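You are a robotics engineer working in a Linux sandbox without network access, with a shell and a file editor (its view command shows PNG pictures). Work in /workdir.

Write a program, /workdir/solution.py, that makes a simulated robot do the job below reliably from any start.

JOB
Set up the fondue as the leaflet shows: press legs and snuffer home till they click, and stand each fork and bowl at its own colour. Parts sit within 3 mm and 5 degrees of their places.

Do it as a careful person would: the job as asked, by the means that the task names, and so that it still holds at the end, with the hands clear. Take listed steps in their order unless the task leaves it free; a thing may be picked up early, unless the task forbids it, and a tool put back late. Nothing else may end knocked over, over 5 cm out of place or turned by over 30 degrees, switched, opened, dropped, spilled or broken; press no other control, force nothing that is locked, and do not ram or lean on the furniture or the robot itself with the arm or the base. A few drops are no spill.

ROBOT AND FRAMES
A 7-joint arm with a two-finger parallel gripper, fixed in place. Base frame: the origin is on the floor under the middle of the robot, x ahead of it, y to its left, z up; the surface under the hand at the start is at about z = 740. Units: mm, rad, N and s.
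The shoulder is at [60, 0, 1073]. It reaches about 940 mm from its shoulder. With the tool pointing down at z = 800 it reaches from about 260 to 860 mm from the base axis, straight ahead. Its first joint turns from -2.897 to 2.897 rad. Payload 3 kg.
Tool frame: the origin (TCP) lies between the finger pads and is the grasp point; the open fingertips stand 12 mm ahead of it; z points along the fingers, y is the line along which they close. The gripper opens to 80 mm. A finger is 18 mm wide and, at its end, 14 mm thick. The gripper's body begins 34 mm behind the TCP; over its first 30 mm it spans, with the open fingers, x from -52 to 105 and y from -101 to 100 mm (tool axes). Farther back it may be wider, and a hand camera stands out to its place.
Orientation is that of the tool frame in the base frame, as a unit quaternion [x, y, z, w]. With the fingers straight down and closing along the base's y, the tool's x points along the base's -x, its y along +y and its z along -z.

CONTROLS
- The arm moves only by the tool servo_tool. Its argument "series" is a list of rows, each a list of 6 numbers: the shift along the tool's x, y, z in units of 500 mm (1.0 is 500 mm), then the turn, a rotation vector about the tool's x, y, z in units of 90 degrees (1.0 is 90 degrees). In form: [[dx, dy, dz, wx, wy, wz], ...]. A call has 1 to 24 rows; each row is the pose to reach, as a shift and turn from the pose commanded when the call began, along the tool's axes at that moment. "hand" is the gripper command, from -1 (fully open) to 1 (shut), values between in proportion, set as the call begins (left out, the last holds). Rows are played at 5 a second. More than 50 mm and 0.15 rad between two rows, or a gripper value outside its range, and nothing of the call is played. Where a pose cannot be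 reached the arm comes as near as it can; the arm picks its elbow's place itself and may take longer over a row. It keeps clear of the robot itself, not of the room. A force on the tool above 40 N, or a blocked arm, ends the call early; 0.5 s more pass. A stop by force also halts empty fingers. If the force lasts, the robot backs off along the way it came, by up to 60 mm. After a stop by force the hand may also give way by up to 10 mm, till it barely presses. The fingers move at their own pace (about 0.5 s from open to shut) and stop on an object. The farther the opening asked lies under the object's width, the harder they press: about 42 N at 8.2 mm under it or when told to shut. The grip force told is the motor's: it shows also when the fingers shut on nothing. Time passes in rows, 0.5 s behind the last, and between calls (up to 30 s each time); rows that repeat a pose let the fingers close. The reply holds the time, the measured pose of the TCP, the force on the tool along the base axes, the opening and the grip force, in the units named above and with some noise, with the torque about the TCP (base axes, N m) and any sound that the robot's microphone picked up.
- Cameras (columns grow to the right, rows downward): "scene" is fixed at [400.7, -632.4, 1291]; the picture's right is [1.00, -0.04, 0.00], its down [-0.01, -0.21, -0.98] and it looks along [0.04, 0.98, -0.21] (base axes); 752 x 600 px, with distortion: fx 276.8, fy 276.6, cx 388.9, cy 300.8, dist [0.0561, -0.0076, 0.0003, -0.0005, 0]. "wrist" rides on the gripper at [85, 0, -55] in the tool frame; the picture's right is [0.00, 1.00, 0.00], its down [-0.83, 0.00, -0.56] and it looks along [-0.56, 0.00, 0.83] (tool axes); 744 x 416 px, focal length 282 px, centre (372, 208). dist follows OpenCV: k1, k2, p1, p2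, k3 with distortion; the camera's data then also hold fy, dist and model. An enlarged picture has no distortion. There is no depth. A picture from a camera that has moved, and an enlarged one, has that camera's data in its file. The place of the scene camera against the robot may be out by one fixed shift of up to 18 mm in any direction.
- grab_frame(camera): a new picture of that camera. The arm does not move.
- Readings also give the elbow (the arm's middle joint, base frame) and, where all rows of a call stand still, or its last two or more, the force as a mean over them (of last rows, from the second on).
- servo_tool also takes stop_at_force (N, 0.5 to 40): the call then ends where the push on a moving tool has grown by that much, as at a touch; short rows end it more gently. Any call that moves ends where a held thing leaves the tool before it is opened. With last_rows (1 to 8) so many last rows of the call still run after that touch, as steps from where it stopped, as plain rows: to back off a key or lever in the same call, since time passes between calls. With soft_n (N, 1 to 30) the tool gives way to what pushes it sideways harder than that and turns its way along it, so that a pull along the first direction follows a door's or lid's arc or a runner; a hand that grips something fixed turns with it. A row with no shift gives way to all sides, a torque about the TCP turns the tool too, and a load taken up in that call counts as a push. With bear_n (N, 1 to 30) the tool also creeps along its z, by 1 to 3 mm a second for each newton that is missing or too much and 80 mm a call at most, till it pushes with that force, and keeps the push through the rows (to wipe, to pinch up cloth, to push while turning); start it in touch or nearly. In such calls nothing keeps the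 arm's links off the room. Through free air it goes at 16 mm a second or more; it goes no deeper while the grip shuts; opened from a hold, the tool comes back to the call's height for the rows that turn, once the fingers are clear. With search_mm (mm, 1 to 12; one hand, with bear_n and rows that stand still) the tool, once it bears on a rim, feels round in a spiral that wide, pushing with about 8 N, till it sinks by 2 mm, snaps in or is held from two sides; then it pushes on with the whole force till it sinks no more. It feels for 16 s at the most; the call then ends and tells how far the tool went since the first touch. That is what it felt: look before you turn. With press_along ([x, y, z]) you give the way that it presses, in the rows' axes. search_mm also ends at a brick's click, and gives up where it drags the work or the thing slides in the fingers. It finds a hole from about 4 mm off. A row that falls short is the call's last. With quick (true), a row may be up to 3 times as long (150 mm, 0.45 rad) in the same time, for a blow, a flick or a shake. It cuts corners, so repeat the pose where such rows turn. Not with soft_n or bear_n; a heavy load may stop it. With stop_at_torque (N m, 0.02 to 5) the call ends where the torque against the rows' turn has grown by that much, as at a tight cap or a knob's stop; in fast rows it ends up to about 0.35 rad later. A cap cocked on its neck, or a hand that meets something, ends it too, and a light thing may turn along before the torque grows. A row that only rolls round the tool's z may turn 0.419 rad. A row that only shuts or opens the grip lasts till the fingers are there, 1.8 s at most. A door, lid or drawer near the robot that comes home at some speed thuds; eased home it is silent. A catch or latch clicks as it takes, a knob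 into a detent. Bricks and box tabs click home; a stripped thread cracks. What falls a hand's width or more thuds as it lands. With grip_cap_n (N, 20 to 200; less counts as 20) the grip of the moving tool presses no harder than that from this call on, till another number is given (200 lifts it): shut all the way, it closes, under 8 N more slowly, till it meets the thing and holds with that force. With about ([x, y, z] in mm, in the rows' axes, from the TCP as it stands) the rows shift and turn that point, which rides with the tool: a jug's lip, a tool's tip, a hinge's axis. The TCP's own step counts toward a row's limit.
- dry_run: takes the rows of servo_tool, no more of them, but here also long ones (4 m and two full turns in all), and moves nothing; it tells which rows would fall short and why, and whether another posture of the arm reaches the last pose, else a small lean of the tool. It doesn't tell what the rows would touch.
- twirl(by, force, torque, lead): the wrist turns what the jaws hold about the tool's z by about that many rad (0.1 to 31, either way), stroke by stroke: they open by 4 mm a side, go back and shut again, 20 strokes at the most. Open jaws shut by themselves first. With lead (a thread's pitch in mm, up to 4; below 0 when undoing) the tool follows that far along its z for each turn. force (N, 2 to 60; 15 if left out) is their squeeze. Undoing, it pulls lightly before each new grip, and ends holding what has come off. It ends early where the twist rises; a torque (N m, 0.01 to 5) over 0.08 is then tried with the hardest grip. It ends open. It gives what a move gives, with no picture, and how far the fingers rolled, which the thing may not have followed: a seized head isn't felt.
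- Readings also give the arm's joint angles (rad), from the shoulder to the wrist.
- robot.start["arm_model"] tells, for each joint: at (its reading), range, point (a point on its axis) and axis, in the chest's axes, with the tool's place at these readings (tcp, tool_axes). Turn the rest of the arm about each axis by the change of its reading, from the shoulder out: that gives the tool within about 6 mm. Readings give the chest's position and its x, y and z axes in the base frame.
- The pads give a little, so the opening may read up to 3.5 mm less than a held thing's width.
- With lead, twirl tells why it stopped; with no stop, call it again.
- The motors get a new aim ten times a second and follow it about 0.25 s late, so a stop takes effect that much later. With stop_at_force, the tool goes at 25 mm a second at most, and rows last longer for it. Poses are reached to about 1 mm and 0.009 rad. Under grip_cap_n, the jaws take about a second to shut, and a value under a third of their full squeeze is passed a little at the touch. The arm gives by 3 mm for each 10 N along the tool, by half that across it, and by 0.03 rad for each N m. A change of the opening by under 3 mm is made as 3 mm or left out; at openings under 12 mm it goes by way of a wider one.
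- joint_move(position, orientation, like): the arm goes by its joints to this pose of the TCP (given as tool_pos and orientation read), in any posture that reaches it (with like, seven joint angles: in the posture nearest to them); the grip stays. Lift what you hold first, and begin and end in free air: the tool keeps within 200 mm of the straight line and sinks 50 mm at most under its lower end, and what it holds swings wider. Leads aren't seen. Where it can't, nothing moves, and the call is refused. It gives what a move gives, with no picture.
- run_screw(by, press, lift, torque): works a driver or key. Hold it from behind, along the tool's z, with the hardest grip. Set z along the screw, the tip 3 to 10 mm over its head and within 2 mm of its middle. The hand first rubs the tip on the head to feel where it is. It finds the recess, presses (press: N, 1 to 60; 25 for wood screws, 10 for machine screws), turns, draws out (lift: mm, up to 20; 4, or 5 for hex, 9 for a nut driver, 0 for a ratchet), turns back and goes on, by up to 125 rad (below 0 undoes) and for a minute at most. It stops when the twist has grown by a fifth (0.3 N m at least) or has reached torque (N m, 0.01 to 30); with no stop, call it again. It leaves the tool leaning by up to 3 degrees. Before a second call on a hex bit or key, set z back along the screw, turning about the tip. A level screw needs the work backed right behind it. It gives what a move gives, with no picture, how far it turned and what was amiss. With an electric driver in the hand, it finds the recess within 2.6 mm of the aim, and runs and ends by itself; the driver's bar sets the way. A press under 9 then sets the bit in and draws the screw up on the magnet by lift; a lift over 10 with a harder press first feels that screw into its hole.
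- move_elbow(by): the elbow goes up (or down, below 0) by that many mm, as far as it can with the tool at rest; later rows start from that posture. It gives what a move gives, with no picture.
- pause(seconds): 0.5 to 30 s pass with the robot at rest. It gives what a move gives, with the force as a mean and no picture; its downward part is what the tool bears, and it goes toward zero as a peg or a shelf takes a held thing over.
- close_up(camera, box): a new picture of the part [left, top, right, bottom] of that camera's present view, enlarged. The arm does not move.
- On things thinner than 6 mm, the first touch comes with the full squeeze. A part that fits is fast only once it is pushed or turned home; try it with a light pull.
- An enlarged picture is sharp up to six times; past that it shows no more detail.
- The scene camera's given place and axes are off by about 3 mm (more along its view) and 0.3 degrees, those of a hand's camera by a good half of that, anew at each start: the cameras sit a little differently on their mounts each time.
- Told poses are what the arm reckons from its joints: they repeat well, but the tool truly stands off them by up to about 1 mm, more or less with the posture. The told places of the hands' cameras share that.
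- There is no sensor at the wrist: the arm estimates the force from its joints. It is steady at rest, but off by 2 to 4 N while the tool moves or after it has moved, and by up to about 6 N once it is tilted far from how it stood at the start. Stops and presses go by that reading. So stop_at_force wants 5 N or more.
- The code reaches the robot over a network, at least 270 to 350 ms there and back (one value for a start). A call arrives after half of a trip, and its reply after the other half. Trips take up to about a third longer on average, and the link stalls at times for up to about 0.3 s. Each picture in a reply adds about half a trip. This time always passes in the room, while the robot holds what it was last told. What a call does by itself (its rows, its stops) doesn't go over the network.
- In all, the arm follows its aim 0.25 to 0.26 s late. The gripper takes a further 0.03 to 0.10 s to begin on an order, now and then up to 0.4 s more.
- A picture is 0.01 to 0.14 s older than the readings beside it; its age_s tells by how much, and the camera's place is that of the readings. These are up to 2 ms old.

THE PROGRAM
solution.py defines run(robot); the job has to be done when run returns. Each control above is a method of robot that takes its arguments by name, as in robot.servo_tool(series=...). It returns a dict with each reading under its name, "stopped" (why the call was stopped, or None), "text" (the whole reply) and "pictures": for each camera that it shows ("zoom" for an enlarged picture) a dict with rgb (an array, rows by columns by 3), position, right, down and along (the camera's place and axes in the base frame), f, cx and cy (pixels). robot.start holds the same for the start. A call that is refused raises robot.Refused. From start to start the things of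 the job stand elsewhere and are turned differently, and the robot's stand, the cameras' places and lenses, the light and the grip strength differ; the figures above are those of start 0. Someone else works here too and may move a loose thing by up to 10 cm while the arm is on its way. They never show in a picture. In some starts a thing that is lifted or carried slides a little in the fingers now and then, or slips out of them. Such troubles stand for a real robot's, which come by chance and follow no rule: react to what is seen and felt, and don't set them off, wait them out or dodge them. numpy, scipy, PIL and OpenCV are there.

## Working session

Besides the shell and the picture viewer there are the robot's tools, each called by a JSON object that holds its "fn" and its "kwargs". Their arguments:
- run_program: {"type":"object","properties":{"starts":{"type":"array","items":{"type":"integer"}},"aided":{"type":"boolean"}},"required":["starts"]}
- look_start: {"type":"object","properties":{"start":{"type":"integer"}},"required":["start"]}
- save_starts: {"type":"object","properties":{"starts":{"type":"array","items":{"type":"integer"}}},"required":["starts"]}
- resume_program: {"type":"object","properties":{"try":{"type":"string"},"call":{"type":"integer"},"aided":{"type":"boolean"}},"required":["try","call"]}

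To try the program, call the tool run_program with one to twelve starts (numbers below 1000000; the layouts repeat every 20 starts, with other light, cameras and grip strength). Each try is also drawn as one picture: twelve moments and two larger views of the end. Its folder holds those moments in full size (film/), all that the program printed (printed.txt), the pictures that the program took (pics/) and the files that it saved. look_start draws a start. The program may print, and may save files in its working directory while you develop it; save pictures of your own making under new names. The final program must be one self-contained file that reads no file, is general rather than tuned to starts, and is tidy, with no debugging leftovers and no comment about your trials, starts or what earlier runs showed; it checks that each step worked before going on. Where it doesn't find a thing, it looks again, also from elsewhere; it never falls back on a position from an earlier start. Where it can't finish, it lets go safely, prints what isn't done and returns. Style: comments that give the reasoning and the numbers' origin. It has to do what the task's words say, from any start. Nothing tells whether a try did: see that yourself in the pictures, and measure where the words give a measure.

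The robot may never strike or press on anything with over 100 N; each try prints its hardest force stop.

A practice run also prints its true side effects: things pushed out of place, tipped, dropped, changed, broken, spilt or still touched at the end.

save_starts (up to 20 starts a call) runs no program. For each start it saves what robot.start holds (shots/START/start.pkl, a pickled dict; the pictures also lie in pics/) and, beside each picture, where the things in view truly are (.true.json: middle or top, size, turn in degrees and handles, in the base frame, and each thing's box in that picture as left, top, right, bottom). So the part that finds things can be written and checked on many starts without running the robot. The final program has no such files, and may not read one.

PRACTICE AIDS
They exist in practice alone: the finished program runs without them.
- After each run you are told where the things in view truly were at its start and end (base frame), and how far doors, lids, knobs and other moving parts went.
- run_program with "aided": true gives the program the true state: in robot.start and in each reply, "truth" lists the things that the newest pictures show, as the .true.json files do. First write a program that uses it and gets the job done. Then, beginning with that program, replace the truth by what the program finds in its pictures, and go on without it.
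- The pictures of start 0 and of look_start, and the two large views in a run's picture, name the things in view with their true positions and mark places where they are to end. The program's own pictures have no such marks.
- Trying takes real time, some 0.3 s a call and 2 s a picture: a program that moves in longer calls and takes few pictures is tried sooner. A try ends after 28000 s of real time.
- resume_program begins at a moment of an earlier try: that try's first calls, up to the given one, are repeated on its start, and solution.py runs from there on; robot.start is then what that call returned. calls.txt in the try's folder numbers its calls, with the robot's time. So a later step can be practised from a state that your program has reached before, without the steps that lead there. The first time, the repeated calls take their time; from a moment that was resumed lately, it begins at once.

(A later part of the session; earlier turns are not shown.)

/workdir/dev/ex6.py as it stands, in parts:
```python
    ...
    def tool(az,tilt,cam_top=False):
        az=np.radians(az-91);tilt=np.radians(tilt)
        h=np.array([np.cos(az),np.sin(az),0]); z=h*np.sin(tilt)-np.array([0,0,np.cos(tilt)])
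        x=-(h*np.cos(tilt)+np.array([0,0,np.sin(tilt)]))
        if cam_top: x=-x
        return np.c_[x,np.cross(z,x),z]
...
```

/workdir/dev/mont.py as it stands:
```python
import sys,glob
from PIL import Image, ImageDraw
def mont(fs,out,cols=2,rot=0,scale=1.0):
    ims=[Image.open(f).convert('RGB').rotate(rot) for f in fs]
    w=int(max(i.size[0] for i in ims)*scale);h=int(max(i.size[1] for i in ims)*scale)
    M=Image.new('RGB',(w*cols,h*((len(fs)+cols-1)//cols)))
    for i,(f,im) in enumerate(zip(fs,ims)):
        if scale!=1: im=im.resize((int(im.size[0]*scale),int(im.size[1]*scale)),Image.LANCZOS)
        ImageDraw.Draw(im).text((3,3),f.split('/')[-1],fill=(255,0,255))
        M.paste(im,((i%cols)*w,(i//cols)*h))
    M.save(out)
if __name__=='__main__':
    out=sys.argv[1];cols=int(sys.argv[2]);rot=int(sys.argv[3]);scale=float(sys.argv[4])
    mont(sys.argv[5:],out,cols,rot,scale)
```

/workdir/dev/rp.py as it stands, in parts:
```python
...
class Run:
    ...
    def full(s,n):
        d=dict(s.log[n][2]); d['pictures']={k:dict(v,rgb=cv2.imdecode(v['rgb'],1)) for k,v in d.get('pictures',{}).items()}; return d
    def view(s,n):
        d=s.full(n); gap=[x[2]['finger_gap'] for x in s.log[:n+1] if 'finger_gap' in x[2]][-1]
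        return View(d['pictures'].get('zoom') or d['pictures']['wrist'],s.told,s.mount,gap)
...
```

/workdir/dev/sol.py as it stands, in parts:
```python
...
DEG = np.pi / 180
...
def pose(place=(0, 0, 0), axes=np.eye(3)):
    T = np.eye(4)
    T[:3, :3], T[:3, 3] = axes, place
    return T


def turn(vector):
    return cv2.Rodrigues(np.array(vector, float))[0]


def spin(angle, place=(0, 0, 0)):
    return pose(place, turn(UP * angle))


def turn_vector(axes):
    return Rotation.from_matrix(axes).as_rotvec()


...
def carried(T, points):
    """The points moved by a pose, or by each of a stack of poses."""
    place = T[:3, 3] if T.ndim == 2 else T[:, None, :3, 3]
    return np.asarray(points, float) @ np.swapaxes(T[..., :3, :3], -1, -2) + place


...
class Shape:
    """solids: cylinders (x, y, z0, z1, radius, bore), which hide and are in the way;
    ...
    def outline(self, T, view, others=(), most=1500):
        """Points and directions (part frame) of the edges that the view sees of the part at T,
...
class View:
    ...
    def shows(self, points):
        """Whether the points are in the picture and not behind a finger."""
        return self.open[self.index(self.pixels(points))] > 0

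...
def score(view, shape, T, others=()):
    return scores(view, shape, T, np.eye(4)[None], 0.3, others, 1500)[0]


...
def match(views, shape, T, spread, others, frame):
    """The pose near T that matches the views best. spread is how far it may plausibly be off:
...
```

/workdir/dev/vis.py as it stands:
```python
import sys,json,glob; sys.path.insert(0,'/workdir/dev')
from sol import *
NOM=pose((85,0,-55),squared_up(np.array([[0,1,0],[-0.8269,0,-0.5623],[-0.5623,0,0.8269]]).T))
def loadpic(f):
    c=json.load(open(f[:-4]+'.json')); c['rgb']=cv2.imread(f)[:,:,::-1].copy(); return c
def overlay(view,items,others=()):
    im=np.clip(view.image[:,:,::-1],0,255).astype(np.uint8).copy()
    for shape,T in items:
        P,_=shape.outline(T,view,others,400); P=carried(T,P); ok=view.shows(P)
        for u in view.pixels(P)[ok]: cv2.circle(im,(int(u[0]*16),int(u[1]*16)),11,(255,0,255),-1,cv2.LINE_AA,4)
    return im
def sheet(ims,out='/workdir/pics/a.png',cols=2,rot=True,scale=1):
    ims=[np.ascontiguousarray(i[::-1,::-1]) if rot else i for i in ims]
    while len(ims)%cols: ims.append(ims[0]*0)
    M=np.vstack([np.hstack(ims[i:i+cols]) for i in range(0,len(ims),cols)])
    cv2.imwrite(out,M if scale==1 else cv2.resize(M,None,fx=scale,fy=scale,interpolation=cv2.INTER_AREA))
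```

```bash
cd /workdir/runs/016_start3; wc printed.txt; grep -v -E '   (see|cand) ' printed.txt | cut -c1-200 | head -150
```

```text
  459  9405 48760 printed.txt
[0 0s] BOARD [467.3 325.7 740.4] -44.84 mount [-0.75  0.54 -3.24] [-0.0002 -0.001  -0.    ]
[5 39s] SURVEY missing []
[5 39s] PLAN pot (259.9 67.2 4.0 lean 0.1 yaw -0) 0.4s cost 0.77 grip 0.00 pick (259.6 3.4 72.2 lean 177.1 yaw 180) end (-0.0 -63.9 186.1 lean 177.0 yaw 180) n 2
[13 63s]   took gap 2.9 held [-0.   0.  -0.2]
[16 78s]    held pot v16 shift [-0.4 -0.8 -0. ] turn [ 0.  -0.3 -0.1] score 0.79 (1.3 -0.1 118.6 lean 0.7 yaw 0)
[20 90s]   aligned off [ 0.7 -0.2 16.1] lean 0.4
[21 98s]     servo_tool STOP stopped in row 11: the force on the tool changed by as much as was asked; t [] z 908.1 gap 2.9
[21 98s]   put off [0.3 0.2 0.2]
[25 107s]   SITS pot True off [ 0.4  0.7 -0.1]
[25 117s] PLAN white fork (-275.1 80.3 24.3 lean 89.9 yaw 2) 9.6s cost 9.36 grip 0.25 pick (-270.4 -93.6 26.5 lean 160.1 yaw -88) end (98.6 67.4 319.5 lean 110.0 yaw 172) n 2
[27 129s]    REFUSED joint_move it found no way there; nothing moved {'position': [209.6, 449.96, 1120.0], 'like': [0.1, -0.86, 1.02, 2.42, 0.76, 1.0, -0.11]} from [ 0.674 -0.326 -0.019  2.304  0.005 
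[28 137s]    jump err 0.07
[36 155s]   took gap 10.4 held [-0.3  0.   0.6]
[40 184s]    held white fork v40 shift [-0.2 -0.2 -0.4] turn [ 0.2 -1.1 -0. ] score 0.73 (100.6 67.9 87.2 lean 1.2 yaw -97)
[44 195s]   aligned off [ 0.1 -0.7 65.7] lean 0.2
[46 215s]     servo_tool STOP stopped in row 12: the force on the tool changed by as much as was asked; t [] z 933.9 gap 10.8
[46 215s]   put off [-0.2  0.5 -1. ]
[53 239s]    jump err 0.01
[55 243s] MISHAP in sits it is not at its seat
white fork: it is not at its seat
[66 286s]    jump err 0.05
[88 416s]    jump err 0.04
[107 658s]    jump err 0.07
[137 964s]    jump err 0.1
[151 1049s] MISHAP in find it is nowhere to be seen
white fork: it is nowhere to be seen
[171 1103s]    jump err 0.01
[197 1278s]    jump err 0.05
[227 1567s]    jump err 0.08
[242 1664s] MISHAP in find it is nowhere to be seen
white fork: it is nowhere to be seen
[254 1700s] PLAN purple fork (-309.4 77.1 23.8 lean 89.9 yaw 2) 1.0s cost 8.70 grip 0.25 pick (-303.3 -96.8 26.1 lean 160.1 yaw -88) end (62.4 99.7 261.0 lean 110.0 yaw -23) n 2
[257 1706s]    jump err 0.05
[264 1716s]   took gap 10.8 held [-0.1  0.   0.5]
[267 1726s]    held purple fork v267 shift [-0.8 -0.2  0. ] turn [ 0.2 -1.1 -0.5] score 0.71 (61.1 101.5 85.9 lean 1.1 yaw 68)
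[269 1729s]    held purple fork v269 shift [-0.1 -0.2  3.2] turn [0.7 4.2 0.1] score 0.69 (80.2 94.4 84.6 lean 4.2 yaw 69)
[272 1733s]    held purple fork v272 shift [ 0.  -0.3  0.1] turn [ 0.5 -0.   0.4] score 0.65 (66.2 101.3 85.4 lean 0.3 yaw 70)
[273 1735s]   aligned off [ 0.5 -0.1 65.1] lean 0.3
[275 1745s]     servo_tool STOP stopped in row 12: the force on the tool changed by as much as was asked; t [] z 933.6 gap 10.8
[275 1745s]   put off [ 0.3  0.5 -3. ]
[277 1749s]     servo_tool STOP  ['heard: thud'] z 1003.8 gap 20.9
[283 1757s] MISHAP in sits it is not at its seat
purple fork: it is not at its seat
[291 1769s] PLAN purple fork (-16.8 52.0 31.4 lean 94.1 yaw 106) 1.4s cost 5.95 grip 1.06 pick (151.7 96.1 27.1 lean 151.7 yaw 21) end (55.8 100.1 261.3 lean 110.0 yaw -8) n 2
[294 1776s]    jump err 0.0
[300 1787s]     servo_tool STOP stopped in row 9: the force on the tool changed by as much as was asked; th [] z 775.2 gap 17.6
[304 1796s]   took gap 10.1 held [ 2.9 -0.   4.7]
[307 1806s]    held purple fork v307 shift [-1.2 -0.5 -5.7] turn [-5.  10.2  1.5] score 0.50 (92.9 92.3 94.2 lean 9.8 yaw 55)
[311 1812s]    held purple fork v311 shift [-4.4 -0.7  4.7] turn [ 1.8  1.1 -0.3] score 0.67 (70.7 101.6 80.1 lean 1.5 yaw 57)
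[314 1817s]    held purple fork v314 shift [ 0.  -0.2  1.3] turn [0.1 1.8 0.4] score 0.75 (71.7 99.8 84.7 lean 1.9 yaw 57)
[317 1822s]    held purple fork v317 shift [ 0.2 -0.5  1.1] turn [0.9 1.9 0.7] score 0.69 (72.5 102.5 84.9 lean 2.1 yaw 58)
[320 1826s]   aligned off [ 0.   0.4 65.2] lean 0.2
[322 1836s]     servo_tool STOP stopped in row 12: the force on the tool changed by as much as was asked; t [] z 937.1 gap 9.7
[322 1836s]   put off [-0.2  0.3 -1.7]
[324 1840s]     servo_tool STOP  ['heard: thud'] z 1007.2 gap 19.4
[330 1849s] MISHAP in sits it is not at its seat
purple fork: it is not at its seat
[339 1863s] MISHAP in plan no grip takes it to its seat
purple fork: no grip takes it to its seat
[342 1866s] MISHAP in plan no grip takes it to its seat
purple fork: no grip takes it to its seat
[345 1870s] PLAN yellow fork (-340.1 76.8 23.8 lean 89.9 yaw 2) 1.0s cost 8.43 grip 0.25 pick (-333.3 -97.0 26.1 lean 160.1 yaw -88) end (20.5 116.1 261.0 lean 110.0 yaw -8) n 2
[348 1875s]    jump err 0.05
[355 1886s]   took gap 10.8 held [0.2 0.  0.5]
[358 1899s]    held yellow fork v358 shift [-1.1 -0.2  0.5] turn [-0.1 -0.3 -0. ] score 0.81 (22.3 113.9 85.3 lean 0.8 yaw 83)
[360 1903s]   aligned off [-0.  -0.  64.5] lean 0.1
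[362 1916s]     servo_tool STOP stopped in row 12: the force on the tool changed by as much as was asked; t [] z 934.3 gap 10.8
[362 1916s]   put off [ 0.3 -0.9 -1.3]
[370 1929s] MISHAP in sits it is not at its seat
yellow fork: it is not at its seat
[394 2014s] MISHAP in look_at there is no place to look from
yellow fork: there is no place to look from
[397 2020s] MISHAP in plan no grip takes it to its seat
yellow fork: no grip takes it to its seat
[400 2022s] MISHAP in plan no grip takes it to its seat
yellow fork: no grip takes it to its seat
[403 2026s] PLAN green fork (-369.8 75.4 25.7 lean 90.2 yaw 2) 0.9s cost 7.87 grip 0.25 pick (-363.9 -98.5 27.0 lean 159.8 yaw -88) end (-24.5 116.1 261.0 lean 110.0 yaw -8) n 2
[411 2040s]   took gap 10.4 held [-0.1  0.  -0.7]
[414 2052s]    held green fork v414 shift [-1.1 -0.2  0.5] turn [ 0.2 -0.6 -0.1] score 0.81 (-24.3 114.8 85.4 lean 0.9 yaw 83)
[415 2055s]   aligned off [ 0.4 -0.3 65.6] lean 0.2
[417 2065s]     servo_tool STOP stopped in row 12: the force on the tool changed by as much as was asked; t [] z 934.2 gap 10.8
[417 2065s]   put off [ 0.3 -0.1 -0.9]
[425 2078s] MISHAP in sits it is not at its seat
green fork: it is not at its seat
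[446 2132s] PLAN green fork (-19.7 115.9 20.3 lean 6.2 yaw 3) 0.7s cost 1.30 grip 0.25 pick (-40.1 114.6 193.1 lean 105.2 yaw 55) end (-24.1 114.6 261.0 lean 110.0 yaw 38) n 2
[456 2149s]   took gap 10.8 held [ 1.2  0.  -0.6]
[459 2155s]    held green fork v459 shift [-0.7 -0.2 -0.6] turn [ 0.1 -0.1 -0.2] score 0.75 (-22.9 113.7 88.7 lean 0.4 yaw 0)
[463 2161s]   aligned off [ 0.5 -0.5 64.7] lean 0.1
[465 2170s]     servo_tool STOP stopped in row 12: the force on the tool changed by as much as was asked; t [] z 932.3 gap 10.8
[465 2170s]   put off [-0.9  0.5 -1. ]
[471 2186s]    jump err 0.02
[474 2190s] MISHAP in sits it is not at its seat
green fork: it is not at its seat
[491 2235s]    jump err 0.07
[497 2247s] PLAN green fork (-24.1 115.4 20.3 lean 4.6 yaw 5) 0.6s cost 1.27 grip 0.25 pick (-13.0 120.6 193.8 lean 114.2 yaw 2) end (-24.5 115.8 261.0 lean 110.0 yaw -0) n 2
[507 2261s]   took gap 10.8 held [ 1.   0.  -0.5]
[510 2268s]    held green fork v510 shift [-0.3 -0.1  3.8] turn [-0.1  5.4  0.4] score 0.79 (-3.1 116.6 88.7 lean 5.3 yaw 7)
[515 2276s]    held green fork v515 shift [ 0.2 -0.  -0.2] turn [ 0.5 -0.7 -0.1] score 0.79 (-24.7 115.8 85.8 lean 0.5 yaw 8)
[516 2278s]   aligned off [-0.1  0.4 65.1] lean 0.5
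[518 2286s]     servo_tool STOP stopped in row 12: the force on the tool changed by as much as was asked; t [] z 933.8 gap 10.8
[518 2286s]   put off [ 0.1  1.2 -0.9]
[526 2297s] MISHAP in sits it is not at its seat
green fork: it is not at its seat
[535 2319s] MISHAP in look_at there is no place to look from
green fork: there is no place to look from
[538 2327s] PLAN blue fork (-402.1 75.9 24.7 lean 90.0 yaw 2) 3.4s cost 8.45 grip 0.25 pick (-395.5 -98.0 26.5 lean 160.0 yaw -88) end (-66.1 99.7 261.0 lean 110.0 yaw -23) n 2
[541 2335s]    jump err 0.04
[548 2344s]   took gap 10.4 held [0.1 0.  0.1]
[551 2355s]    held blue fork v551 shift [-0.6 -0.2 -0.2] turn [-0.1 -0.8 -0.2] score 0.58 (-68.3 102.0 86.4 lean 0.8 yaw 68)
[554 2359s]    held blue fork v554 shift [ 0.  -0.2  3.2] turn [ 2.6  4.2 -0.5] score 0.62 (-48.2 94.5 84.9 lean 4.1 yaw 70)
[556 2363s]    held blue fork v556 shift [-0.  -0.4  0.2] turn [0.3 0.2 0.7] score 0.56 (-61.3 100.6 85.9 lean 0.9 yaw 70)
[558 2366s]    held blue fork v558 shift [ 0.   0.1 -0. ] turn [-0.2 -0.1 -0.1] score 0.66 (-64.4 99.1 85.0 lean 0.2 yaw 70)
[559 2368s]   aligned off [-0.3 -0.  64.5] lean 0.3
[561 2377s]     servo_tool STOP stopped in row 12: the force on the tool changed by as much as was asked; t [] z 933.1 gap 10.8
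[561 2377s]   put off [ 0.  -0.  -2.5]
[563 2382s]     servo_tool STOP  ['heard: thud'] z 1003.2 gap 20.9
[569 2390s] MISHAP in sits it is not at its seat
blue fork: it is not at its seat
[574 2397s]     servo_tool STOP stopped in row 2: the force on the tool passed its limit at 58 N (the readi [] z 941.2 gap 79.9
[574 2397s] MISHAP in go stopped in row 2: the force on the tool passed its limit at 58 N (the readings are from after the stop)
blue fork: stopped in row 2: the force on the tool passed its limit at 58 N (the readings are from after the stop)
[578 2403s]     servo_tool STOP stopped in row 2: the force on the tool passed its limit at 67 N (the readi [] z 941.2 gap 79.9
[578 2403s] MISHAP in go stopped in row 2: the force on the tool passed its limit at 67 N (the readings are from after the stop)
blue fork: stopped in row 2: the force on the tool passed its limit at 67 N (the readings are from after the stop)
[582 2409s]     servo_tool STOP stopped in row 2: the force on the tool passed its limit at 59 N (the readi [] z 941.0 gap 79.9
[582 2409s] MISHAP in go stopped in row 2: the force on the tool passed its limit at 59 N (the readings are from after the stop)
blue fork: stopped in row 2: the force on the tool passed its limit at 59 N (the readings are from after the stop)
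[585 2414s] PLAN red fork (-433.1 74.5 24.4 lean 89.7 yaw 2) 0.9s cost 2.33 grip 0.25 pick (-427.2 -99.4 27.1 lean 155.5 yaw -83) end (-98.6 67.2 261.0 lean 110.0 yaw 15) n 2
[594 2427s]   took gap 10.8 held [-0.   0.   0.4]
[597 2438s]    held red fork v597 shift [-1.2 -0.2 -0.2] turn [-0.7 -0.4 -0. ] score 0.73 (-97.9 66.6 86.6 lean 0.7 yaw 89)
[601 2442s]   aligned off [-0.1 -0.4 65. ] lean 0.4
[603 2451s]     servo_tool STOP stopped in row 12: the force on the tool changed by as much as was asked; t [] z 934.3 gap 10.8
[603 2451s]   put off [ 0.4 -0.7 -0.8]
[611 2463s] MISHAP in sits it is not at its seat
red fork: it is not at its seat
[631 2514s]    jump err 0.07
[652 2555s]    jump err 0.14
[664 2582s]    jump err 0.02
[666 2585s] MISHAP in find it is nowhere to be seen
red fork: it is nowhere to be seen
[671 2595s]    jump err 0.08
[678 2614s]    jump err 0.01
[687 2643s]    jump err 0.02
[706 2679s]    jump err 0.12
[722 2717s]    jump err 0.27
[724 2721s] MISHAP in find it is nowhere to be seen
red fork: it is nowhere to be seen
[743 2775s]    jump err 0.01
[764 2817s]    jump err 0.09
[776 2844s]    jump err 0.01
```

View /workdir/runs/016_start3/film.png

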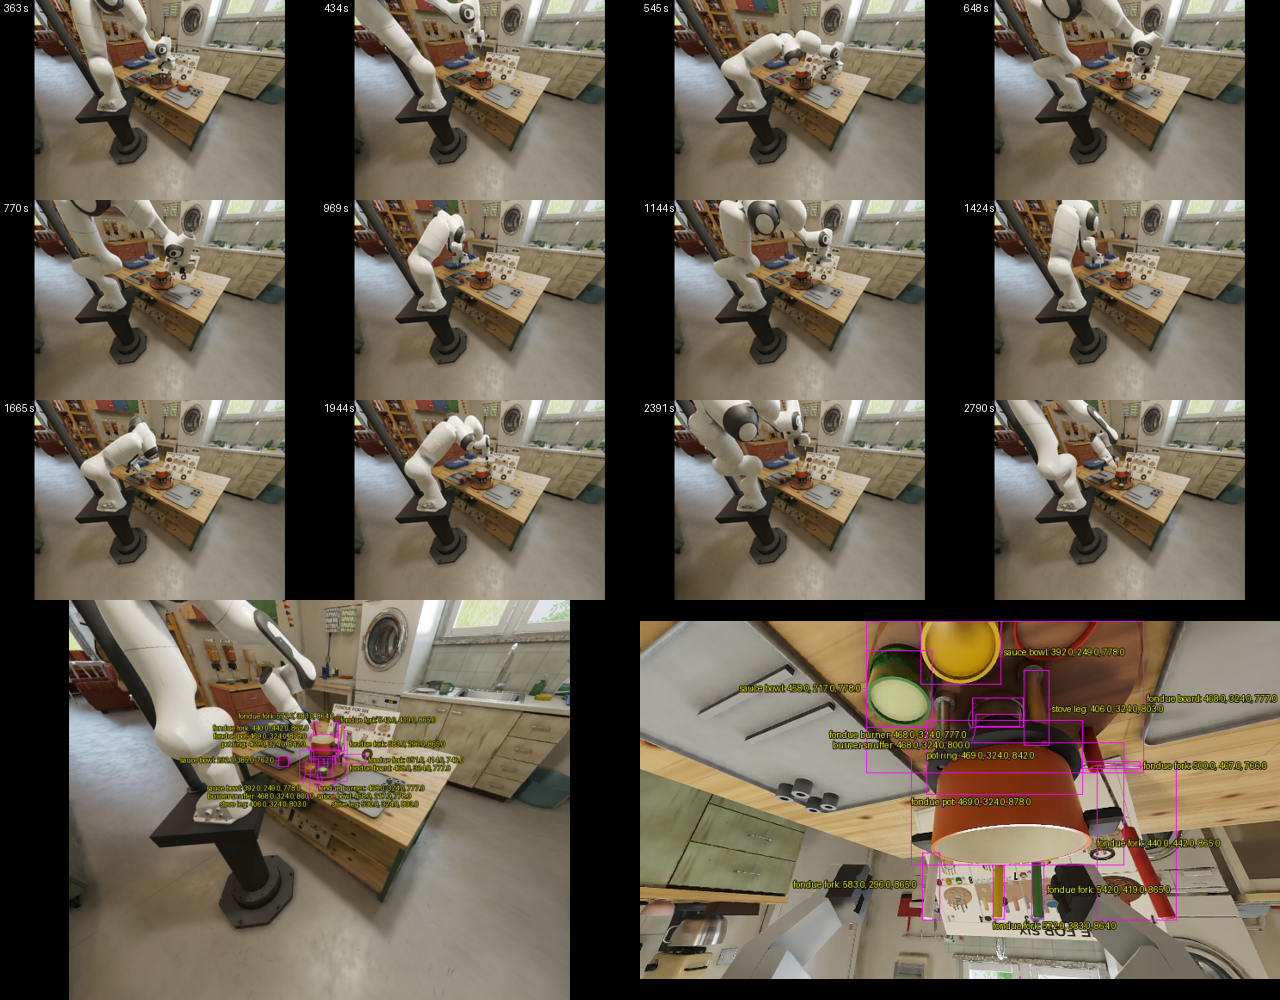

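```bash
cd /workdir/runs/016_start3; grep -E '^\[(4[0-9]|5[0-5]|26[5-9]|27[0-9]|28[0-3]|35[6-9]|36[0-9]|370|41[0-9]|42[0-5]|55[0-9]|56[0-9]) ' printed.txt | grep -v cand | cut -c1-150; cd /workdir/dev; python3 mont.py /tmp/m.png 2 0 1 ../runs/016_start3/ov{040,050,055,267,269,272}.jpg
```

```text
[40 184s]    held white fork v40 shift [-0.2 -0.2 -0.4] turn [ 0.2 -1.1 -0. ] score 0.73 (100.6 67.9 87.2 lean 1.2 yaw -97)
[40 185s]    see board v40 (2.3 0.2 -0.1 lean 0.0 yaw -0) score 0.87 moved [ 1.8 -1.5 -0.1]
[44 195s]   aligned off [ 0.1 -0.7 65.7] lean 0.2
[46 215s]     servo_tool STOP stopped in row 12: the force on the tool changed by as much as was asked; t [] z 933.9 gap 10.8
[46 215s]   put off [-0.2  0.5 -1. ]
[50 225s]    see white fork v50 (104.4 71.6 18.8 lean 2.7 yaw -97) score 0.15 moved [ 8.2 -2.8 -1.2]
[53 239s]    jump err 0.01
[55 243s]    see white fork v55 (64.4 72.7 24.7 lean 12.3 yaw -98) score 0.13 moved [-19.2  26.5   4.7]
[55 243s] MISHAP in sits it is not at its seat
[267 1726s]    held purple fork v267 shift [-0.8 -0.2  0. ] turn [ 0.2 -1.1 -0.5] score 0.71 (61.1 101.5 85.9 lean 1.1 yaw 68)
[267 1727s]    see board v267 (-0.6 -0.8 0.1 lean 0.0 yaw -0) score 0.68 moved [-0.9 -0.1  0.1]
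[269 1729s]    held purple fork v269 shift [-0.1 -0.2  3.2] turn [0.7 4.2 0.1] score 0.69 (80.2 94.4 84.6 lean 4.2 yaw 69)
[269 1729s]    see board v269 (-0.5 -0.1 -0.3 lean 0.0 yaw -0) score 0.61 moved [-0.4  0.2 -0.3]
[272 1733s]    held purple fork v272 shift [ 0.  -0.3  0.1] turn [ 0.5 -0.   0.4] score 0.65 (66.2 101.3 85.4 lean 0.3 yaw 70)
[272 1733s]    see board v272 (-2.2 -0.8 -0.2 lean 0.0 yaw 0) score 0.07 moved [-2.1  1.  -0.2]
[273 1735s]   aligned off [ 0.5 -0.1 65.1] lean 0.3
[275 1745s]     servo_tool STOP stopped in row 12: the force on the tool changed by as much as was asked; t [] z 933.6 gap 10.8
[275 1745s]   put off [ 0.3  0.5 -3. ]
[277 1749s]     servo_tool STOP  ['heard: thud'] z 1003.8 gap 20.9
[279 1751s]    see purple fork v279 (67.0 99.2 20.0 lean 3.2 yaw 70) score 0.28 moved [ 2.1 -1.8 -0. ]
[283 1757s]    see purple fork v283 (44.5 122.1 22.1 lean 10.8 yaw 70) score 0.03 moved [ 2.6 30.3  2.1]
[283 1757s] MISHAP in sits it is not at its seat
[358 1899s]    held yellow fork v358 shift [-1.1 -0.2  0.5] turn [-0.1 -0.3 -0. ] score 0.81 (22.3 113.9 85.3 lean 0.8 yaw 83)
[358 1899s]    see board v358 (-0.1 0.2 0.1 lean 0.0 yaw -0) score 0.79 moved [0.  0.2 0.1]
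[360 1903s]   aligned off [-0.  -0.  64.5] lean 0.1
[362 1916s]     servo_tool STOP stopped in row 12: the force on the tool changed by as much as was asked; t [] z 934.3 gap 10.8
[362 1916s]   put off [ 0.3 -0.9 -1.3]
[366 1923s]    see yellow fork v366 (16.5 120.6 21.7 lean 2.1 yaw 79) score 0.30 moved [-0.9  7.6  1.7]
[370 1929s]    see yellow fork v370 (-32.1 114.8 44.5 lean 19.6 yaw 81) score -0.00 moved [-39.1  38.1  24.5]
[370 1929s] MISHAP in sits it is not at its seat
[410 2038s]    see green fork v410 (-369.6 74.4 23.5 lean 89.9 yaw 2) score 0.42 moved [ 0.1 -0.3  0.4]
[411 2040s]   took gap 10.4 held [-0.1  0.  -0.7]
[414 2052s]    held green fork v414 shift [-1.1 -0.2  0.5] turn [ 0.2 -0.6 -0.1] score 0.81 (-24.3 114.8 85.4 lean 0.9 yaw 83)
[414 2052s]    see board v414 (0.5 -0.2 -0.5 lean 0.0 yaw 0) score 0.85 moved [ 0.2 -0.5 -0.5]
[415 2055s]   aligned off [ 0.4 -0.3 65.6] lean 0.2
[417 2065s]     servo_tool STOP stopped in row 12: the force on the tool changed by as much as was asked; t [] z 934.2 gap 10.8
[417 2065s]   put off [ 0.3 -0.1 -0.9]
[421 2072s]    see green fork v421 (-31.1 112.8 21.4 lean 3.0 yaw 83) score 0.15 moved [-8.2  3.9  1.4]
[425 2078s]    see green fork v425 (-81.7 126.8 52.3 lean 19.8 yaw 82) score 0.03 moved [-34.   49.7  32.3]
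[425 2078s] MISHAP in sits it is not at its seat
[551 2355s]    held blue fork v551 shift [-0.6 -0.2 -0.2] turn [-0.1 -0.8 -0.2] score 0.58 (-68.3 102.0 86.4 lean 0.8 yaw 68)
[551 2355s]    see board v551 (-0.3 0.4 -0.4 lean 0.0 yaw 0) score 0.83 moved [ 0.1  0.5 -0.4]
[554 2359s]    held blue fork v554 shift [ 0.  -0.2  3.2] turn [ 2.6  4.2 -0.5] score 0.62 (-48.2 94.5 84.9 lean 4.1 yaw 70)
[554 2359s]    see board v554 (0.3 -0.1 0.2 lean 0.0 yaw -0) score 0.80 moved [ 0.2 -0.3  0.2]
[556 2363s]    held blue fork v556 shift [-0.  -0.4  0.2] turn [0.3 0.2 0.7] score 0.56 (-61.3 100.6 85.9 lean 0.9 yaw 70)
[556 2363s]    see board v556 (-0.5 -0.2 -0.3 lean 0.0 yaw -0) score 0.61 moved [-0.5  0.2 -0.3]
[558 2366s]    held blue fork v558 shift [ 0.   0.1 -0. ] turn [-0.2 -0.1 -0.1] score 0.66 (-64.4 99.1 85.0 lean 0.2 yaw 70)
[558 2366s]    see board v558 (0.5 0.5 0.1 lean 0.0 yaw 0) score 0.55 moved [0.7 0.1 0.1]
[559 2368s]   aligned off [-0.3 -0.  64.5] lean 0.3
[561 2377s]     servo_tool STOP stopped in row 12: the force on the tool changed by as much as was asked; t [] z 933.1 gap 10.8
[561 2377s]   put off [ 0.  -0.  -2.5]
[563 2382s]     servo_tool STOP  ['heard: thud'] z 1003.2 gap 20.9
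[565 2384s]    see blue fork v565 (-65.7 97.7 20.1 lean 2.5 yaw 70) score 0.31 moved [-2.   0.1  0.1]
[569 2390s]    see blue fork v569 (-73.0 106.1 30.1 lean 2.2 yaw 70) score 0.02 moved [-1.1 11.2 10.1]
[569 2390s] MISHAP in sits it is not at its seat
```

View /tmp/m.png

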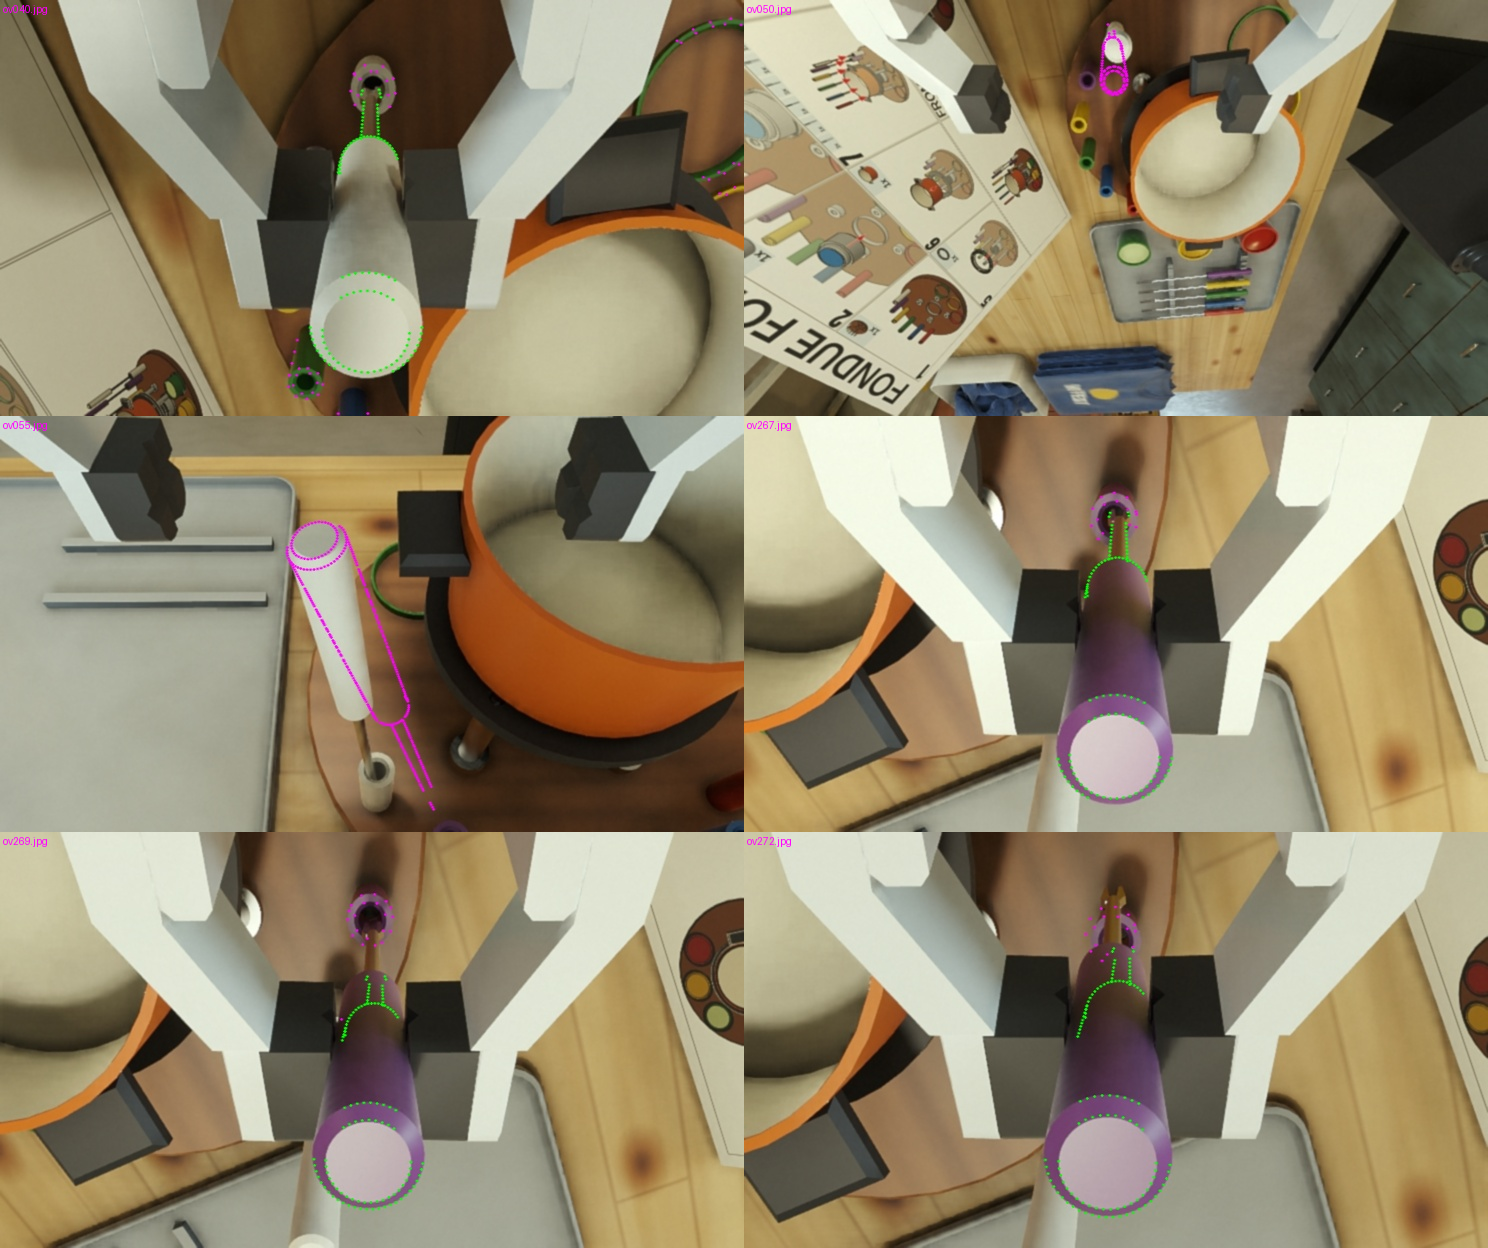

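```bash
cd /workdir/dev; grep -E 'fork' ../runs/014_start3/printed.txt | grep -v cand | cut -c1-170 | head -14; grep -E 'aligned|put off' ../runs/014_start3/printed.txt; sed -n '236,242p' ../runs/016_start3/calls.txt | cut -c1-150; cat > /tmp/c1.py <<'EOF'
from rp import *
r=Run(16); ims=[]
for n in (40,267,269,272,311,358,414,459,551,554,556,597):
    im=r.full(n)['pictures']; im=(im.get('zoom') or im['wrist']); a=im['rgb'][::-1,::-1][30:190,312:432]
    a=cv2.resize(a,None,fx=2,fy=2,interpolation=cv2.INTER_CUBIC)[:,:,::-1].copy(); cv2.putText(a,'%d f%d'%(n,im['f']),(2,14),0,.5,(255,255,0)); ims.append(a)
cv2.imwrite('/tmp/m.png',np.vstack([np.hstack(ims[:6]),np.hstack(ims[6:])]))
EOF
PYTHONPATH=. python3 /tmp/c1.py; head -c 700 ../shots/3/pics/*wrist.true.json
```

```text
[23 96s] PLAN white fork (-275.2 80.3 24.1 lean 90.1 yaw 2) 4.1s cost 9.36 grip 0.25 pick (-270.2 -93.6 25.8 lean 159.9 yaw -88) end (98.6 67.4 319.4 lean 110.0 yaw 172) 
white fork: it found no way there; nothing moved
[33 131s]    see white fork v33 (-275.0 80.7 15.6 lean 87.3 yaw 1) score 0.82 moved [-0.2  3.2 16.9]
[33 134s] PLAN white fork (-275.0 80.7 15.6 lean 87.3 yaw 1) 3.0s cost 8.86 grip 0.25 pick (-269.9 -93.0 25.9 lean 162.7 yaw -88) end (98.4 68.7 324.7 lean 110.0 yaw -150
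[35 141s]    see white fork v35 (-275.1 79.3 23.8 lean 89.8 yaw 2) score 0.83 moved [-1.  -0.9  8.2]
[39 150s]    see white fork v39 (-275.0 80.0 24.2 lean 90.2 yaw 2) score 0.35 moved [0.5 0.5 0.4]
[45 183s]    held white fork v45 shift [-0.5 -0.2 -0.4] turn [ 0.4 -0.7 -0.4] score 0.75 (101.1 68.9 86.6 lean 0.9 yaw -67)
[55 230s]    see white fork v55 (98.2 68.9 21.2 lean 0.2 yaw -68) score 0.70 moved [ 1.9 -0.2  1.2]
[55 230s]   SITS white fork True off [ 1.8 -0.5  1.2]
[55 231s] PLAN purple fork (-308.3 76.7 24.1 lean 89.9 yaw 2) 0.5s cost 7.93 grip 0.25 pick (-302.5 -97.2 26.2 lean 160.1 yaw -88) end (62.4 99.7 261.0 lean 110.0 yaw -23
[59 242s]    see purple fork v59 (-308.0 76.4 24.1 lean 90.1 yaw 2) score 0.69 moved [-0.  -0.3  0. ]
[63 251s]    see purple fork v63 (-308.0 76.4 24.0 lean 90.0 yaw 2) score 0.29 moved [-0.  -0.  -0.1]
purple fork: it is not between the fingers
[70 271s]    see purple fork v70 (-308.7 76.5 21.0 lean 89.2 yaw 2) score 0.69 moved [-0.2  1.3 11.1]
[18 76s]   aligned off [ 0.3 -0.1 15.9] lean 0.2
[19 83s]   put off [ 0.4 -0.4 -0.3]
[49 193s]   aligned off [-0.1  0.2 65. ] lean 0.3
[51 215s]   put off [-0.  -0.1 -0.8]
236 418.9 s servo_tool
237 420.9 s servo_tool
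238 422.5 s servo_tool
239 422.9 s grab_frame
240 434.3 s servo_tool
241 440.7 s joint_move
242 443.4 s servo_tool
{"time_s": 0.0, "things": [{"name": "fondue board", "centre": [467.0, 325.0, 777.0], "size": [280.0, 280.0, 75.0], "yaw": -45.0, "tilt": 0, "foot_top_z": [740.0, 815.0], "box": [275, 178, 449, 335]}, {"name": "fondue burner", "centre": [651.0, -49.0, 761.0], "size": [56.0, 56.0, 35.0], "yaw": -45.0, "tilt": 0, "foot_top_z": [744.0, 779.0], "box": [157, 312, 194, 341]}, {"name": "pot ring", "centre": [575.0, 76.0, 756.0], "size": [146.0, 146.0, 9.0], "yaw": -45.0, "tilt": 0, "foot_top_z": [752.0, 761.0], "box": [185, 271, 255, 316]}, {"name": "fondue pot", "centre": [699.0, 190.0, 781.0], "size": [176.0, 130.0, 75.0], "yaw": -45.0, "tilt": 0, "foot_top_z": [744.0, 819.0], "box": [258, 319, 33Traceback (most recent call last):
  File "/tmp/c1.py", line 1, in <module>
    from rp import *
  File "/workdir/dev/rp.py", line 2, in <module>
    from vis import *
  File "/workdir/dev/vis.py", line 2, in <module>
    from sol import *
  File "/workdir/dev/sol.py", line 15, in <module>
    import cv2
ModuleNotFoundError: No module named 'cv2'
```

View /tmp/m.png

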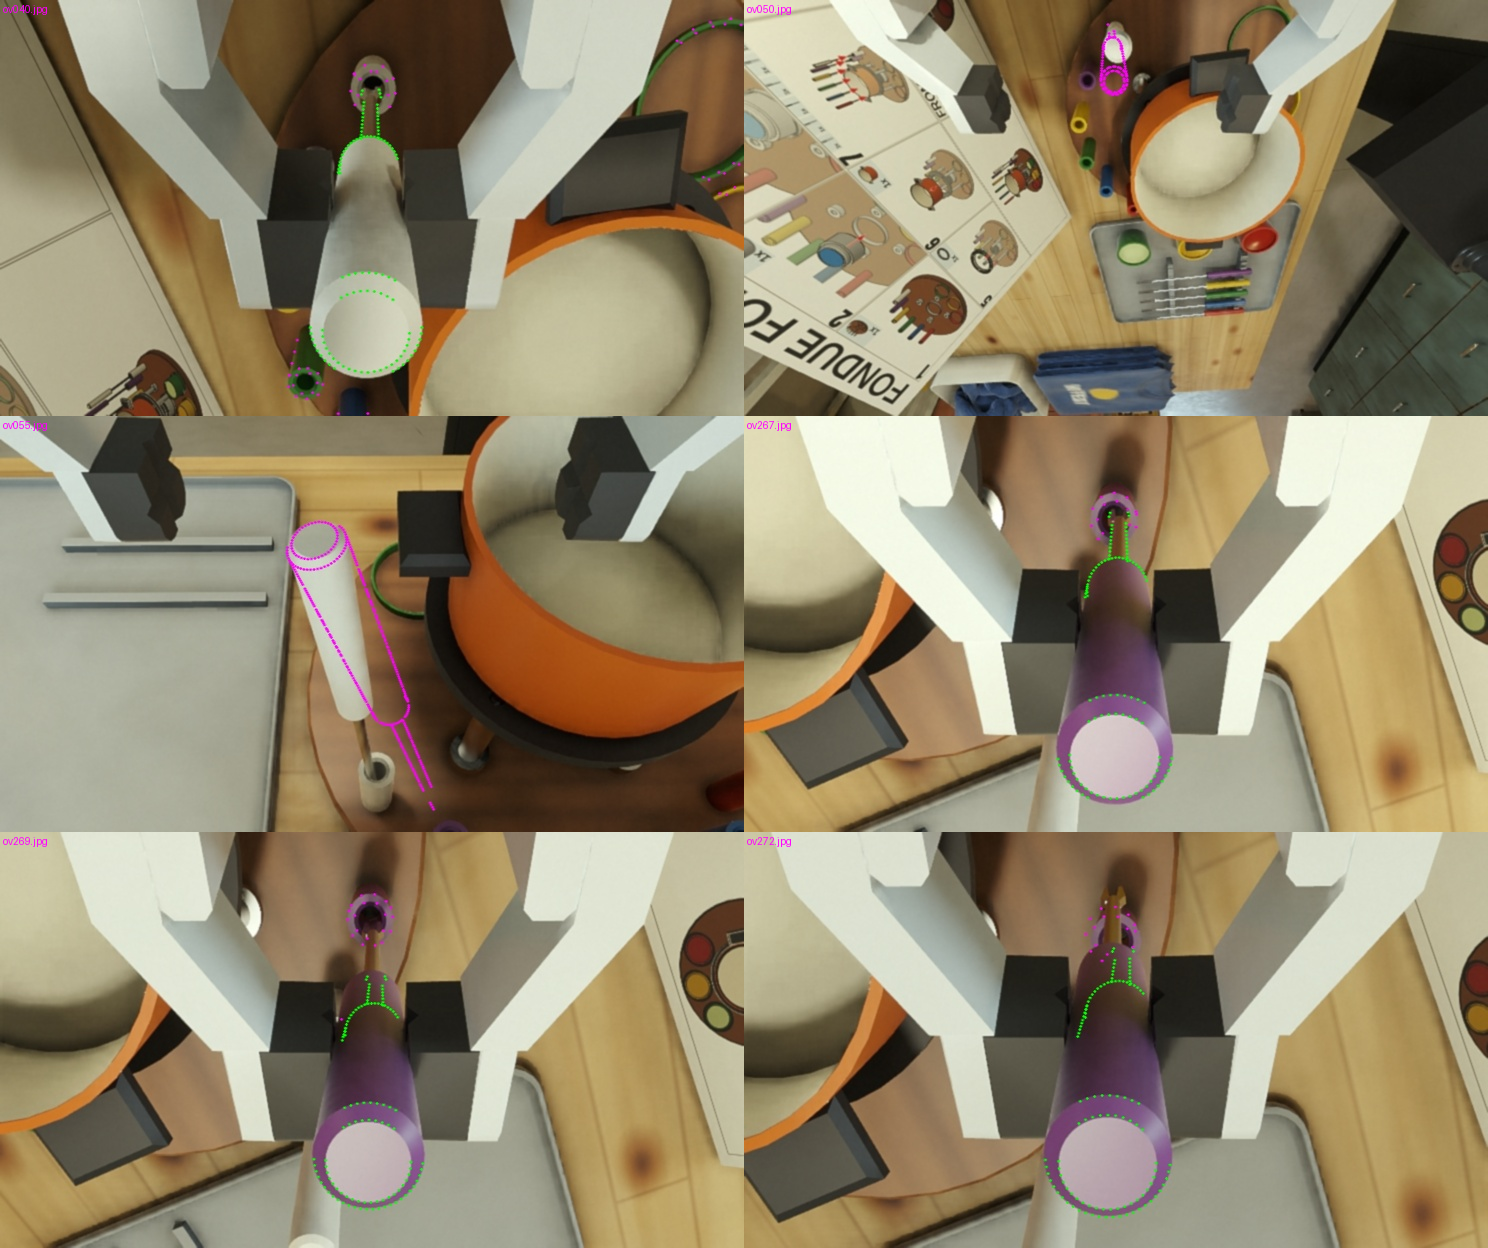

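```bash
cd /workdir/dev; cat > x <<'EOF'
#!/bin/bash
# runs a script from stdin inside dev/
cd /workdir/dev; cat > _tmp$$.py; OMP_NUM_THREADS=1 python3 _tmp$$.py "$@"; rc=$?; rm _tmp$$.py; exit $rc
EOF
chmod +x x; ./x < /tmp/c1.py
```

```text
(no output)
```

View /tmp/m.png

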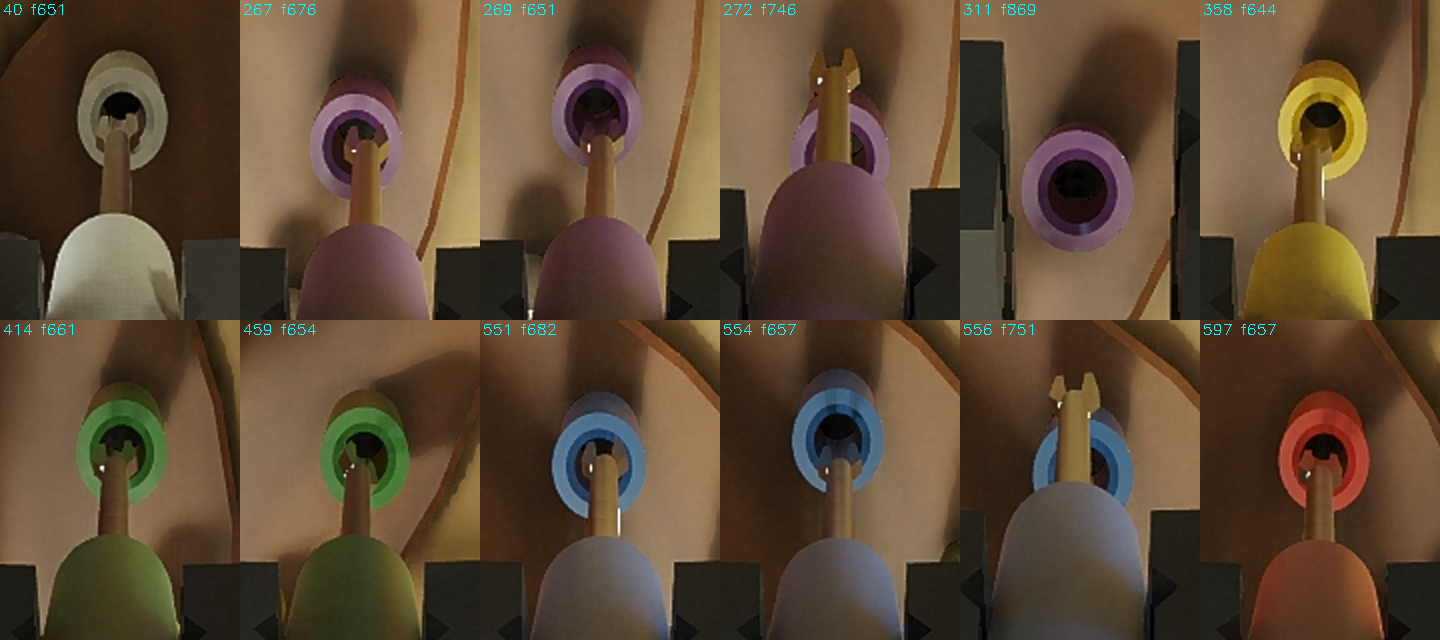

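```bash
cd /workdir/dev; ./x <<'EOF'
from rp import *
r=Run(16); P={p.shape.colour:p for p in r.P[8:14]}
sol=[(0,0,0,130,2.15,-9),(0,0,130,210,6,-9)]
F={'in':Shape(sol,[(0,0,210,4.6)]),'out':Shape(sol,[(0,0,208.6,6)]),'arc':Shape(sol,[(0,0,131.4,6)]),'shaft':Shape(sol,[(0,0,0,.2)],sides=[(0,0,32,128,2.15)]),'tine':Shape(sol,[],lines=[((3.0*s,0,0),(3.5*s,0,22)) for s in (-1,1)])}
for n,c in ((40,'white'),(267,'purple'),(269,'purple'),(358,'yellow'),(414,'green'),(551,'blue'),(554,'blue'),(597,'red')):
    v=r.view(n); p=P[c]; H0=inv(p.grips[0].tool)@spin(np.pi/2)
    res=[]
    for sp in ((1,0.4,1,0.01,0.015,0.01),(3,0.5,5,0.03,0.08,0.04)):
        T=match([v],p.shape,v.tool@pose((0,0,0),turn((0,-.8*DEG,0)))@H0,sp,(),v.tool); D=inv(v.tool)@T@inv(H0)
        print(n,c,D[:3,3].round(1),(turn_vector(D[:3,:3])/DEG).round(1),'%.2f'%score(v,p.shape,T),' '.join('%s %.2f/%d'%(k,score(v,s,T),v.shows(carried(T,s.outline(T,v)[0])).sum()) for k,s in F.items()))
EOF
```

```text
40 white [-0.5 -0.2  0.1] [ 0.  -1.2 -0.1] 0.72 in 0.56/32 out 0.86/28 arc 0.86/26 shaft 0.43/29 tine 0.00/7
40 white [-0.5 -0.1  0.1] [ 1.8 -1.2 -0.7] 0.71 in 0.56/32 out 0.86/27 arc 0.82/26 shaft 0.44/29 tine 0.00/7
267 purple [-0.9 -0.2  0.5] [ 0.4 -0.9 -0.3] 0.71 in 0.88/32 out 0.85/27 arc 0.55/26 shaft 0.41/30 tine 0.00/7
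267 purple [-0.9 -0.2  0.5] [ 0.2 -0.9 -0.2] 0.72 in 0.88/32 out 0.85/27 arc 0.58/26 shaft 0.42/30 tine 0.00/7
269 purple [-0.8 -0.1  1.2] [-0.   0.1 -0.2] 0.60 in 0.87/31 out 0.85/29 arc 0.18/26 shaft 0.50/26 tine 0.00/6
269 purple [-1.  -0.4  3.8] [-0.8  3.4  0.6] 0.69 in 0.87/32 out 0.86/36 arc 0.15/24 shaft 0.21/20 tine 0.00/6
358 yellow [-0.9 -0.2  1. ] [ 0.3 -0.5 -0.2] 0.82 in 0.86/31 out 0.86/29 arc 0.65/25 shaft 0.50/27 tine 0.00/6
358 yellow [-0.9 -0.2  1. ] [ 0.5 -0.5 -0.2] 0.82 in 0.86/31 out 0.86/29 arc 0.66/25 shaft 0.49/27 tine 0.00/6
414 green [-1.2 -0.2 -0.1] [-0.2 -0.8  0. ] 0.80 in 0.87/29 out 0.81/26 arc 0.64/26 shaft 0.53/28 tine 0.00/7
414 green [-1.1 -0.2 -0.2] [ 1.  -0.8 -0.5] 0.81 in 0.86/28 out 0.81/26 arc 0.62/26 shaft 0.61/27 tine 0.00/7
551 blue [-0.5 -0.2 -0. ] [-0.3 -0.7  0. ] 0.59 in 0.88/30 out 0.82/27 arc 0.68/25 shaft 0.41/28 tine 0.00/7
551 blue [-0.5 -0.7  3.3] [-0.6  3.9  1. ] 0.61 in 0.87/30 out 0.84/35 arc 0.25/22 shaft 0.04/18 tine 0.00/6
554 blue [-0.5 -0.2 -0. ] [ 0.1 -0.7 -0.1] 0.56 in 0.87/29 out 0.85/28 arc 0.69/26 shaft 0.20/28 tine 0.00/7
554 blue [-0.4 -0.5  3.1] [-0.7  3.6  0.7] 0.63 in 0.86/29 out 0.84/35 arc 0.25/22 shaft 0.16/18 tine 0.00/6
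597 red [-1.3 -0.2  0.2] [-0.1 -0.3 -0.1] 0.71 in 0.83/27 out 0.83/27 arc 0.65/26 shaft 0.43/26 tine 0.00/6
597 red [-1.3 -0.2  0.2] [ 0.1 -0.4 -0.1] 0.71 in 0.83/28 out 0.83/27 arc 0.65/26 shaft 0.38/26 tine 0.00/6
```

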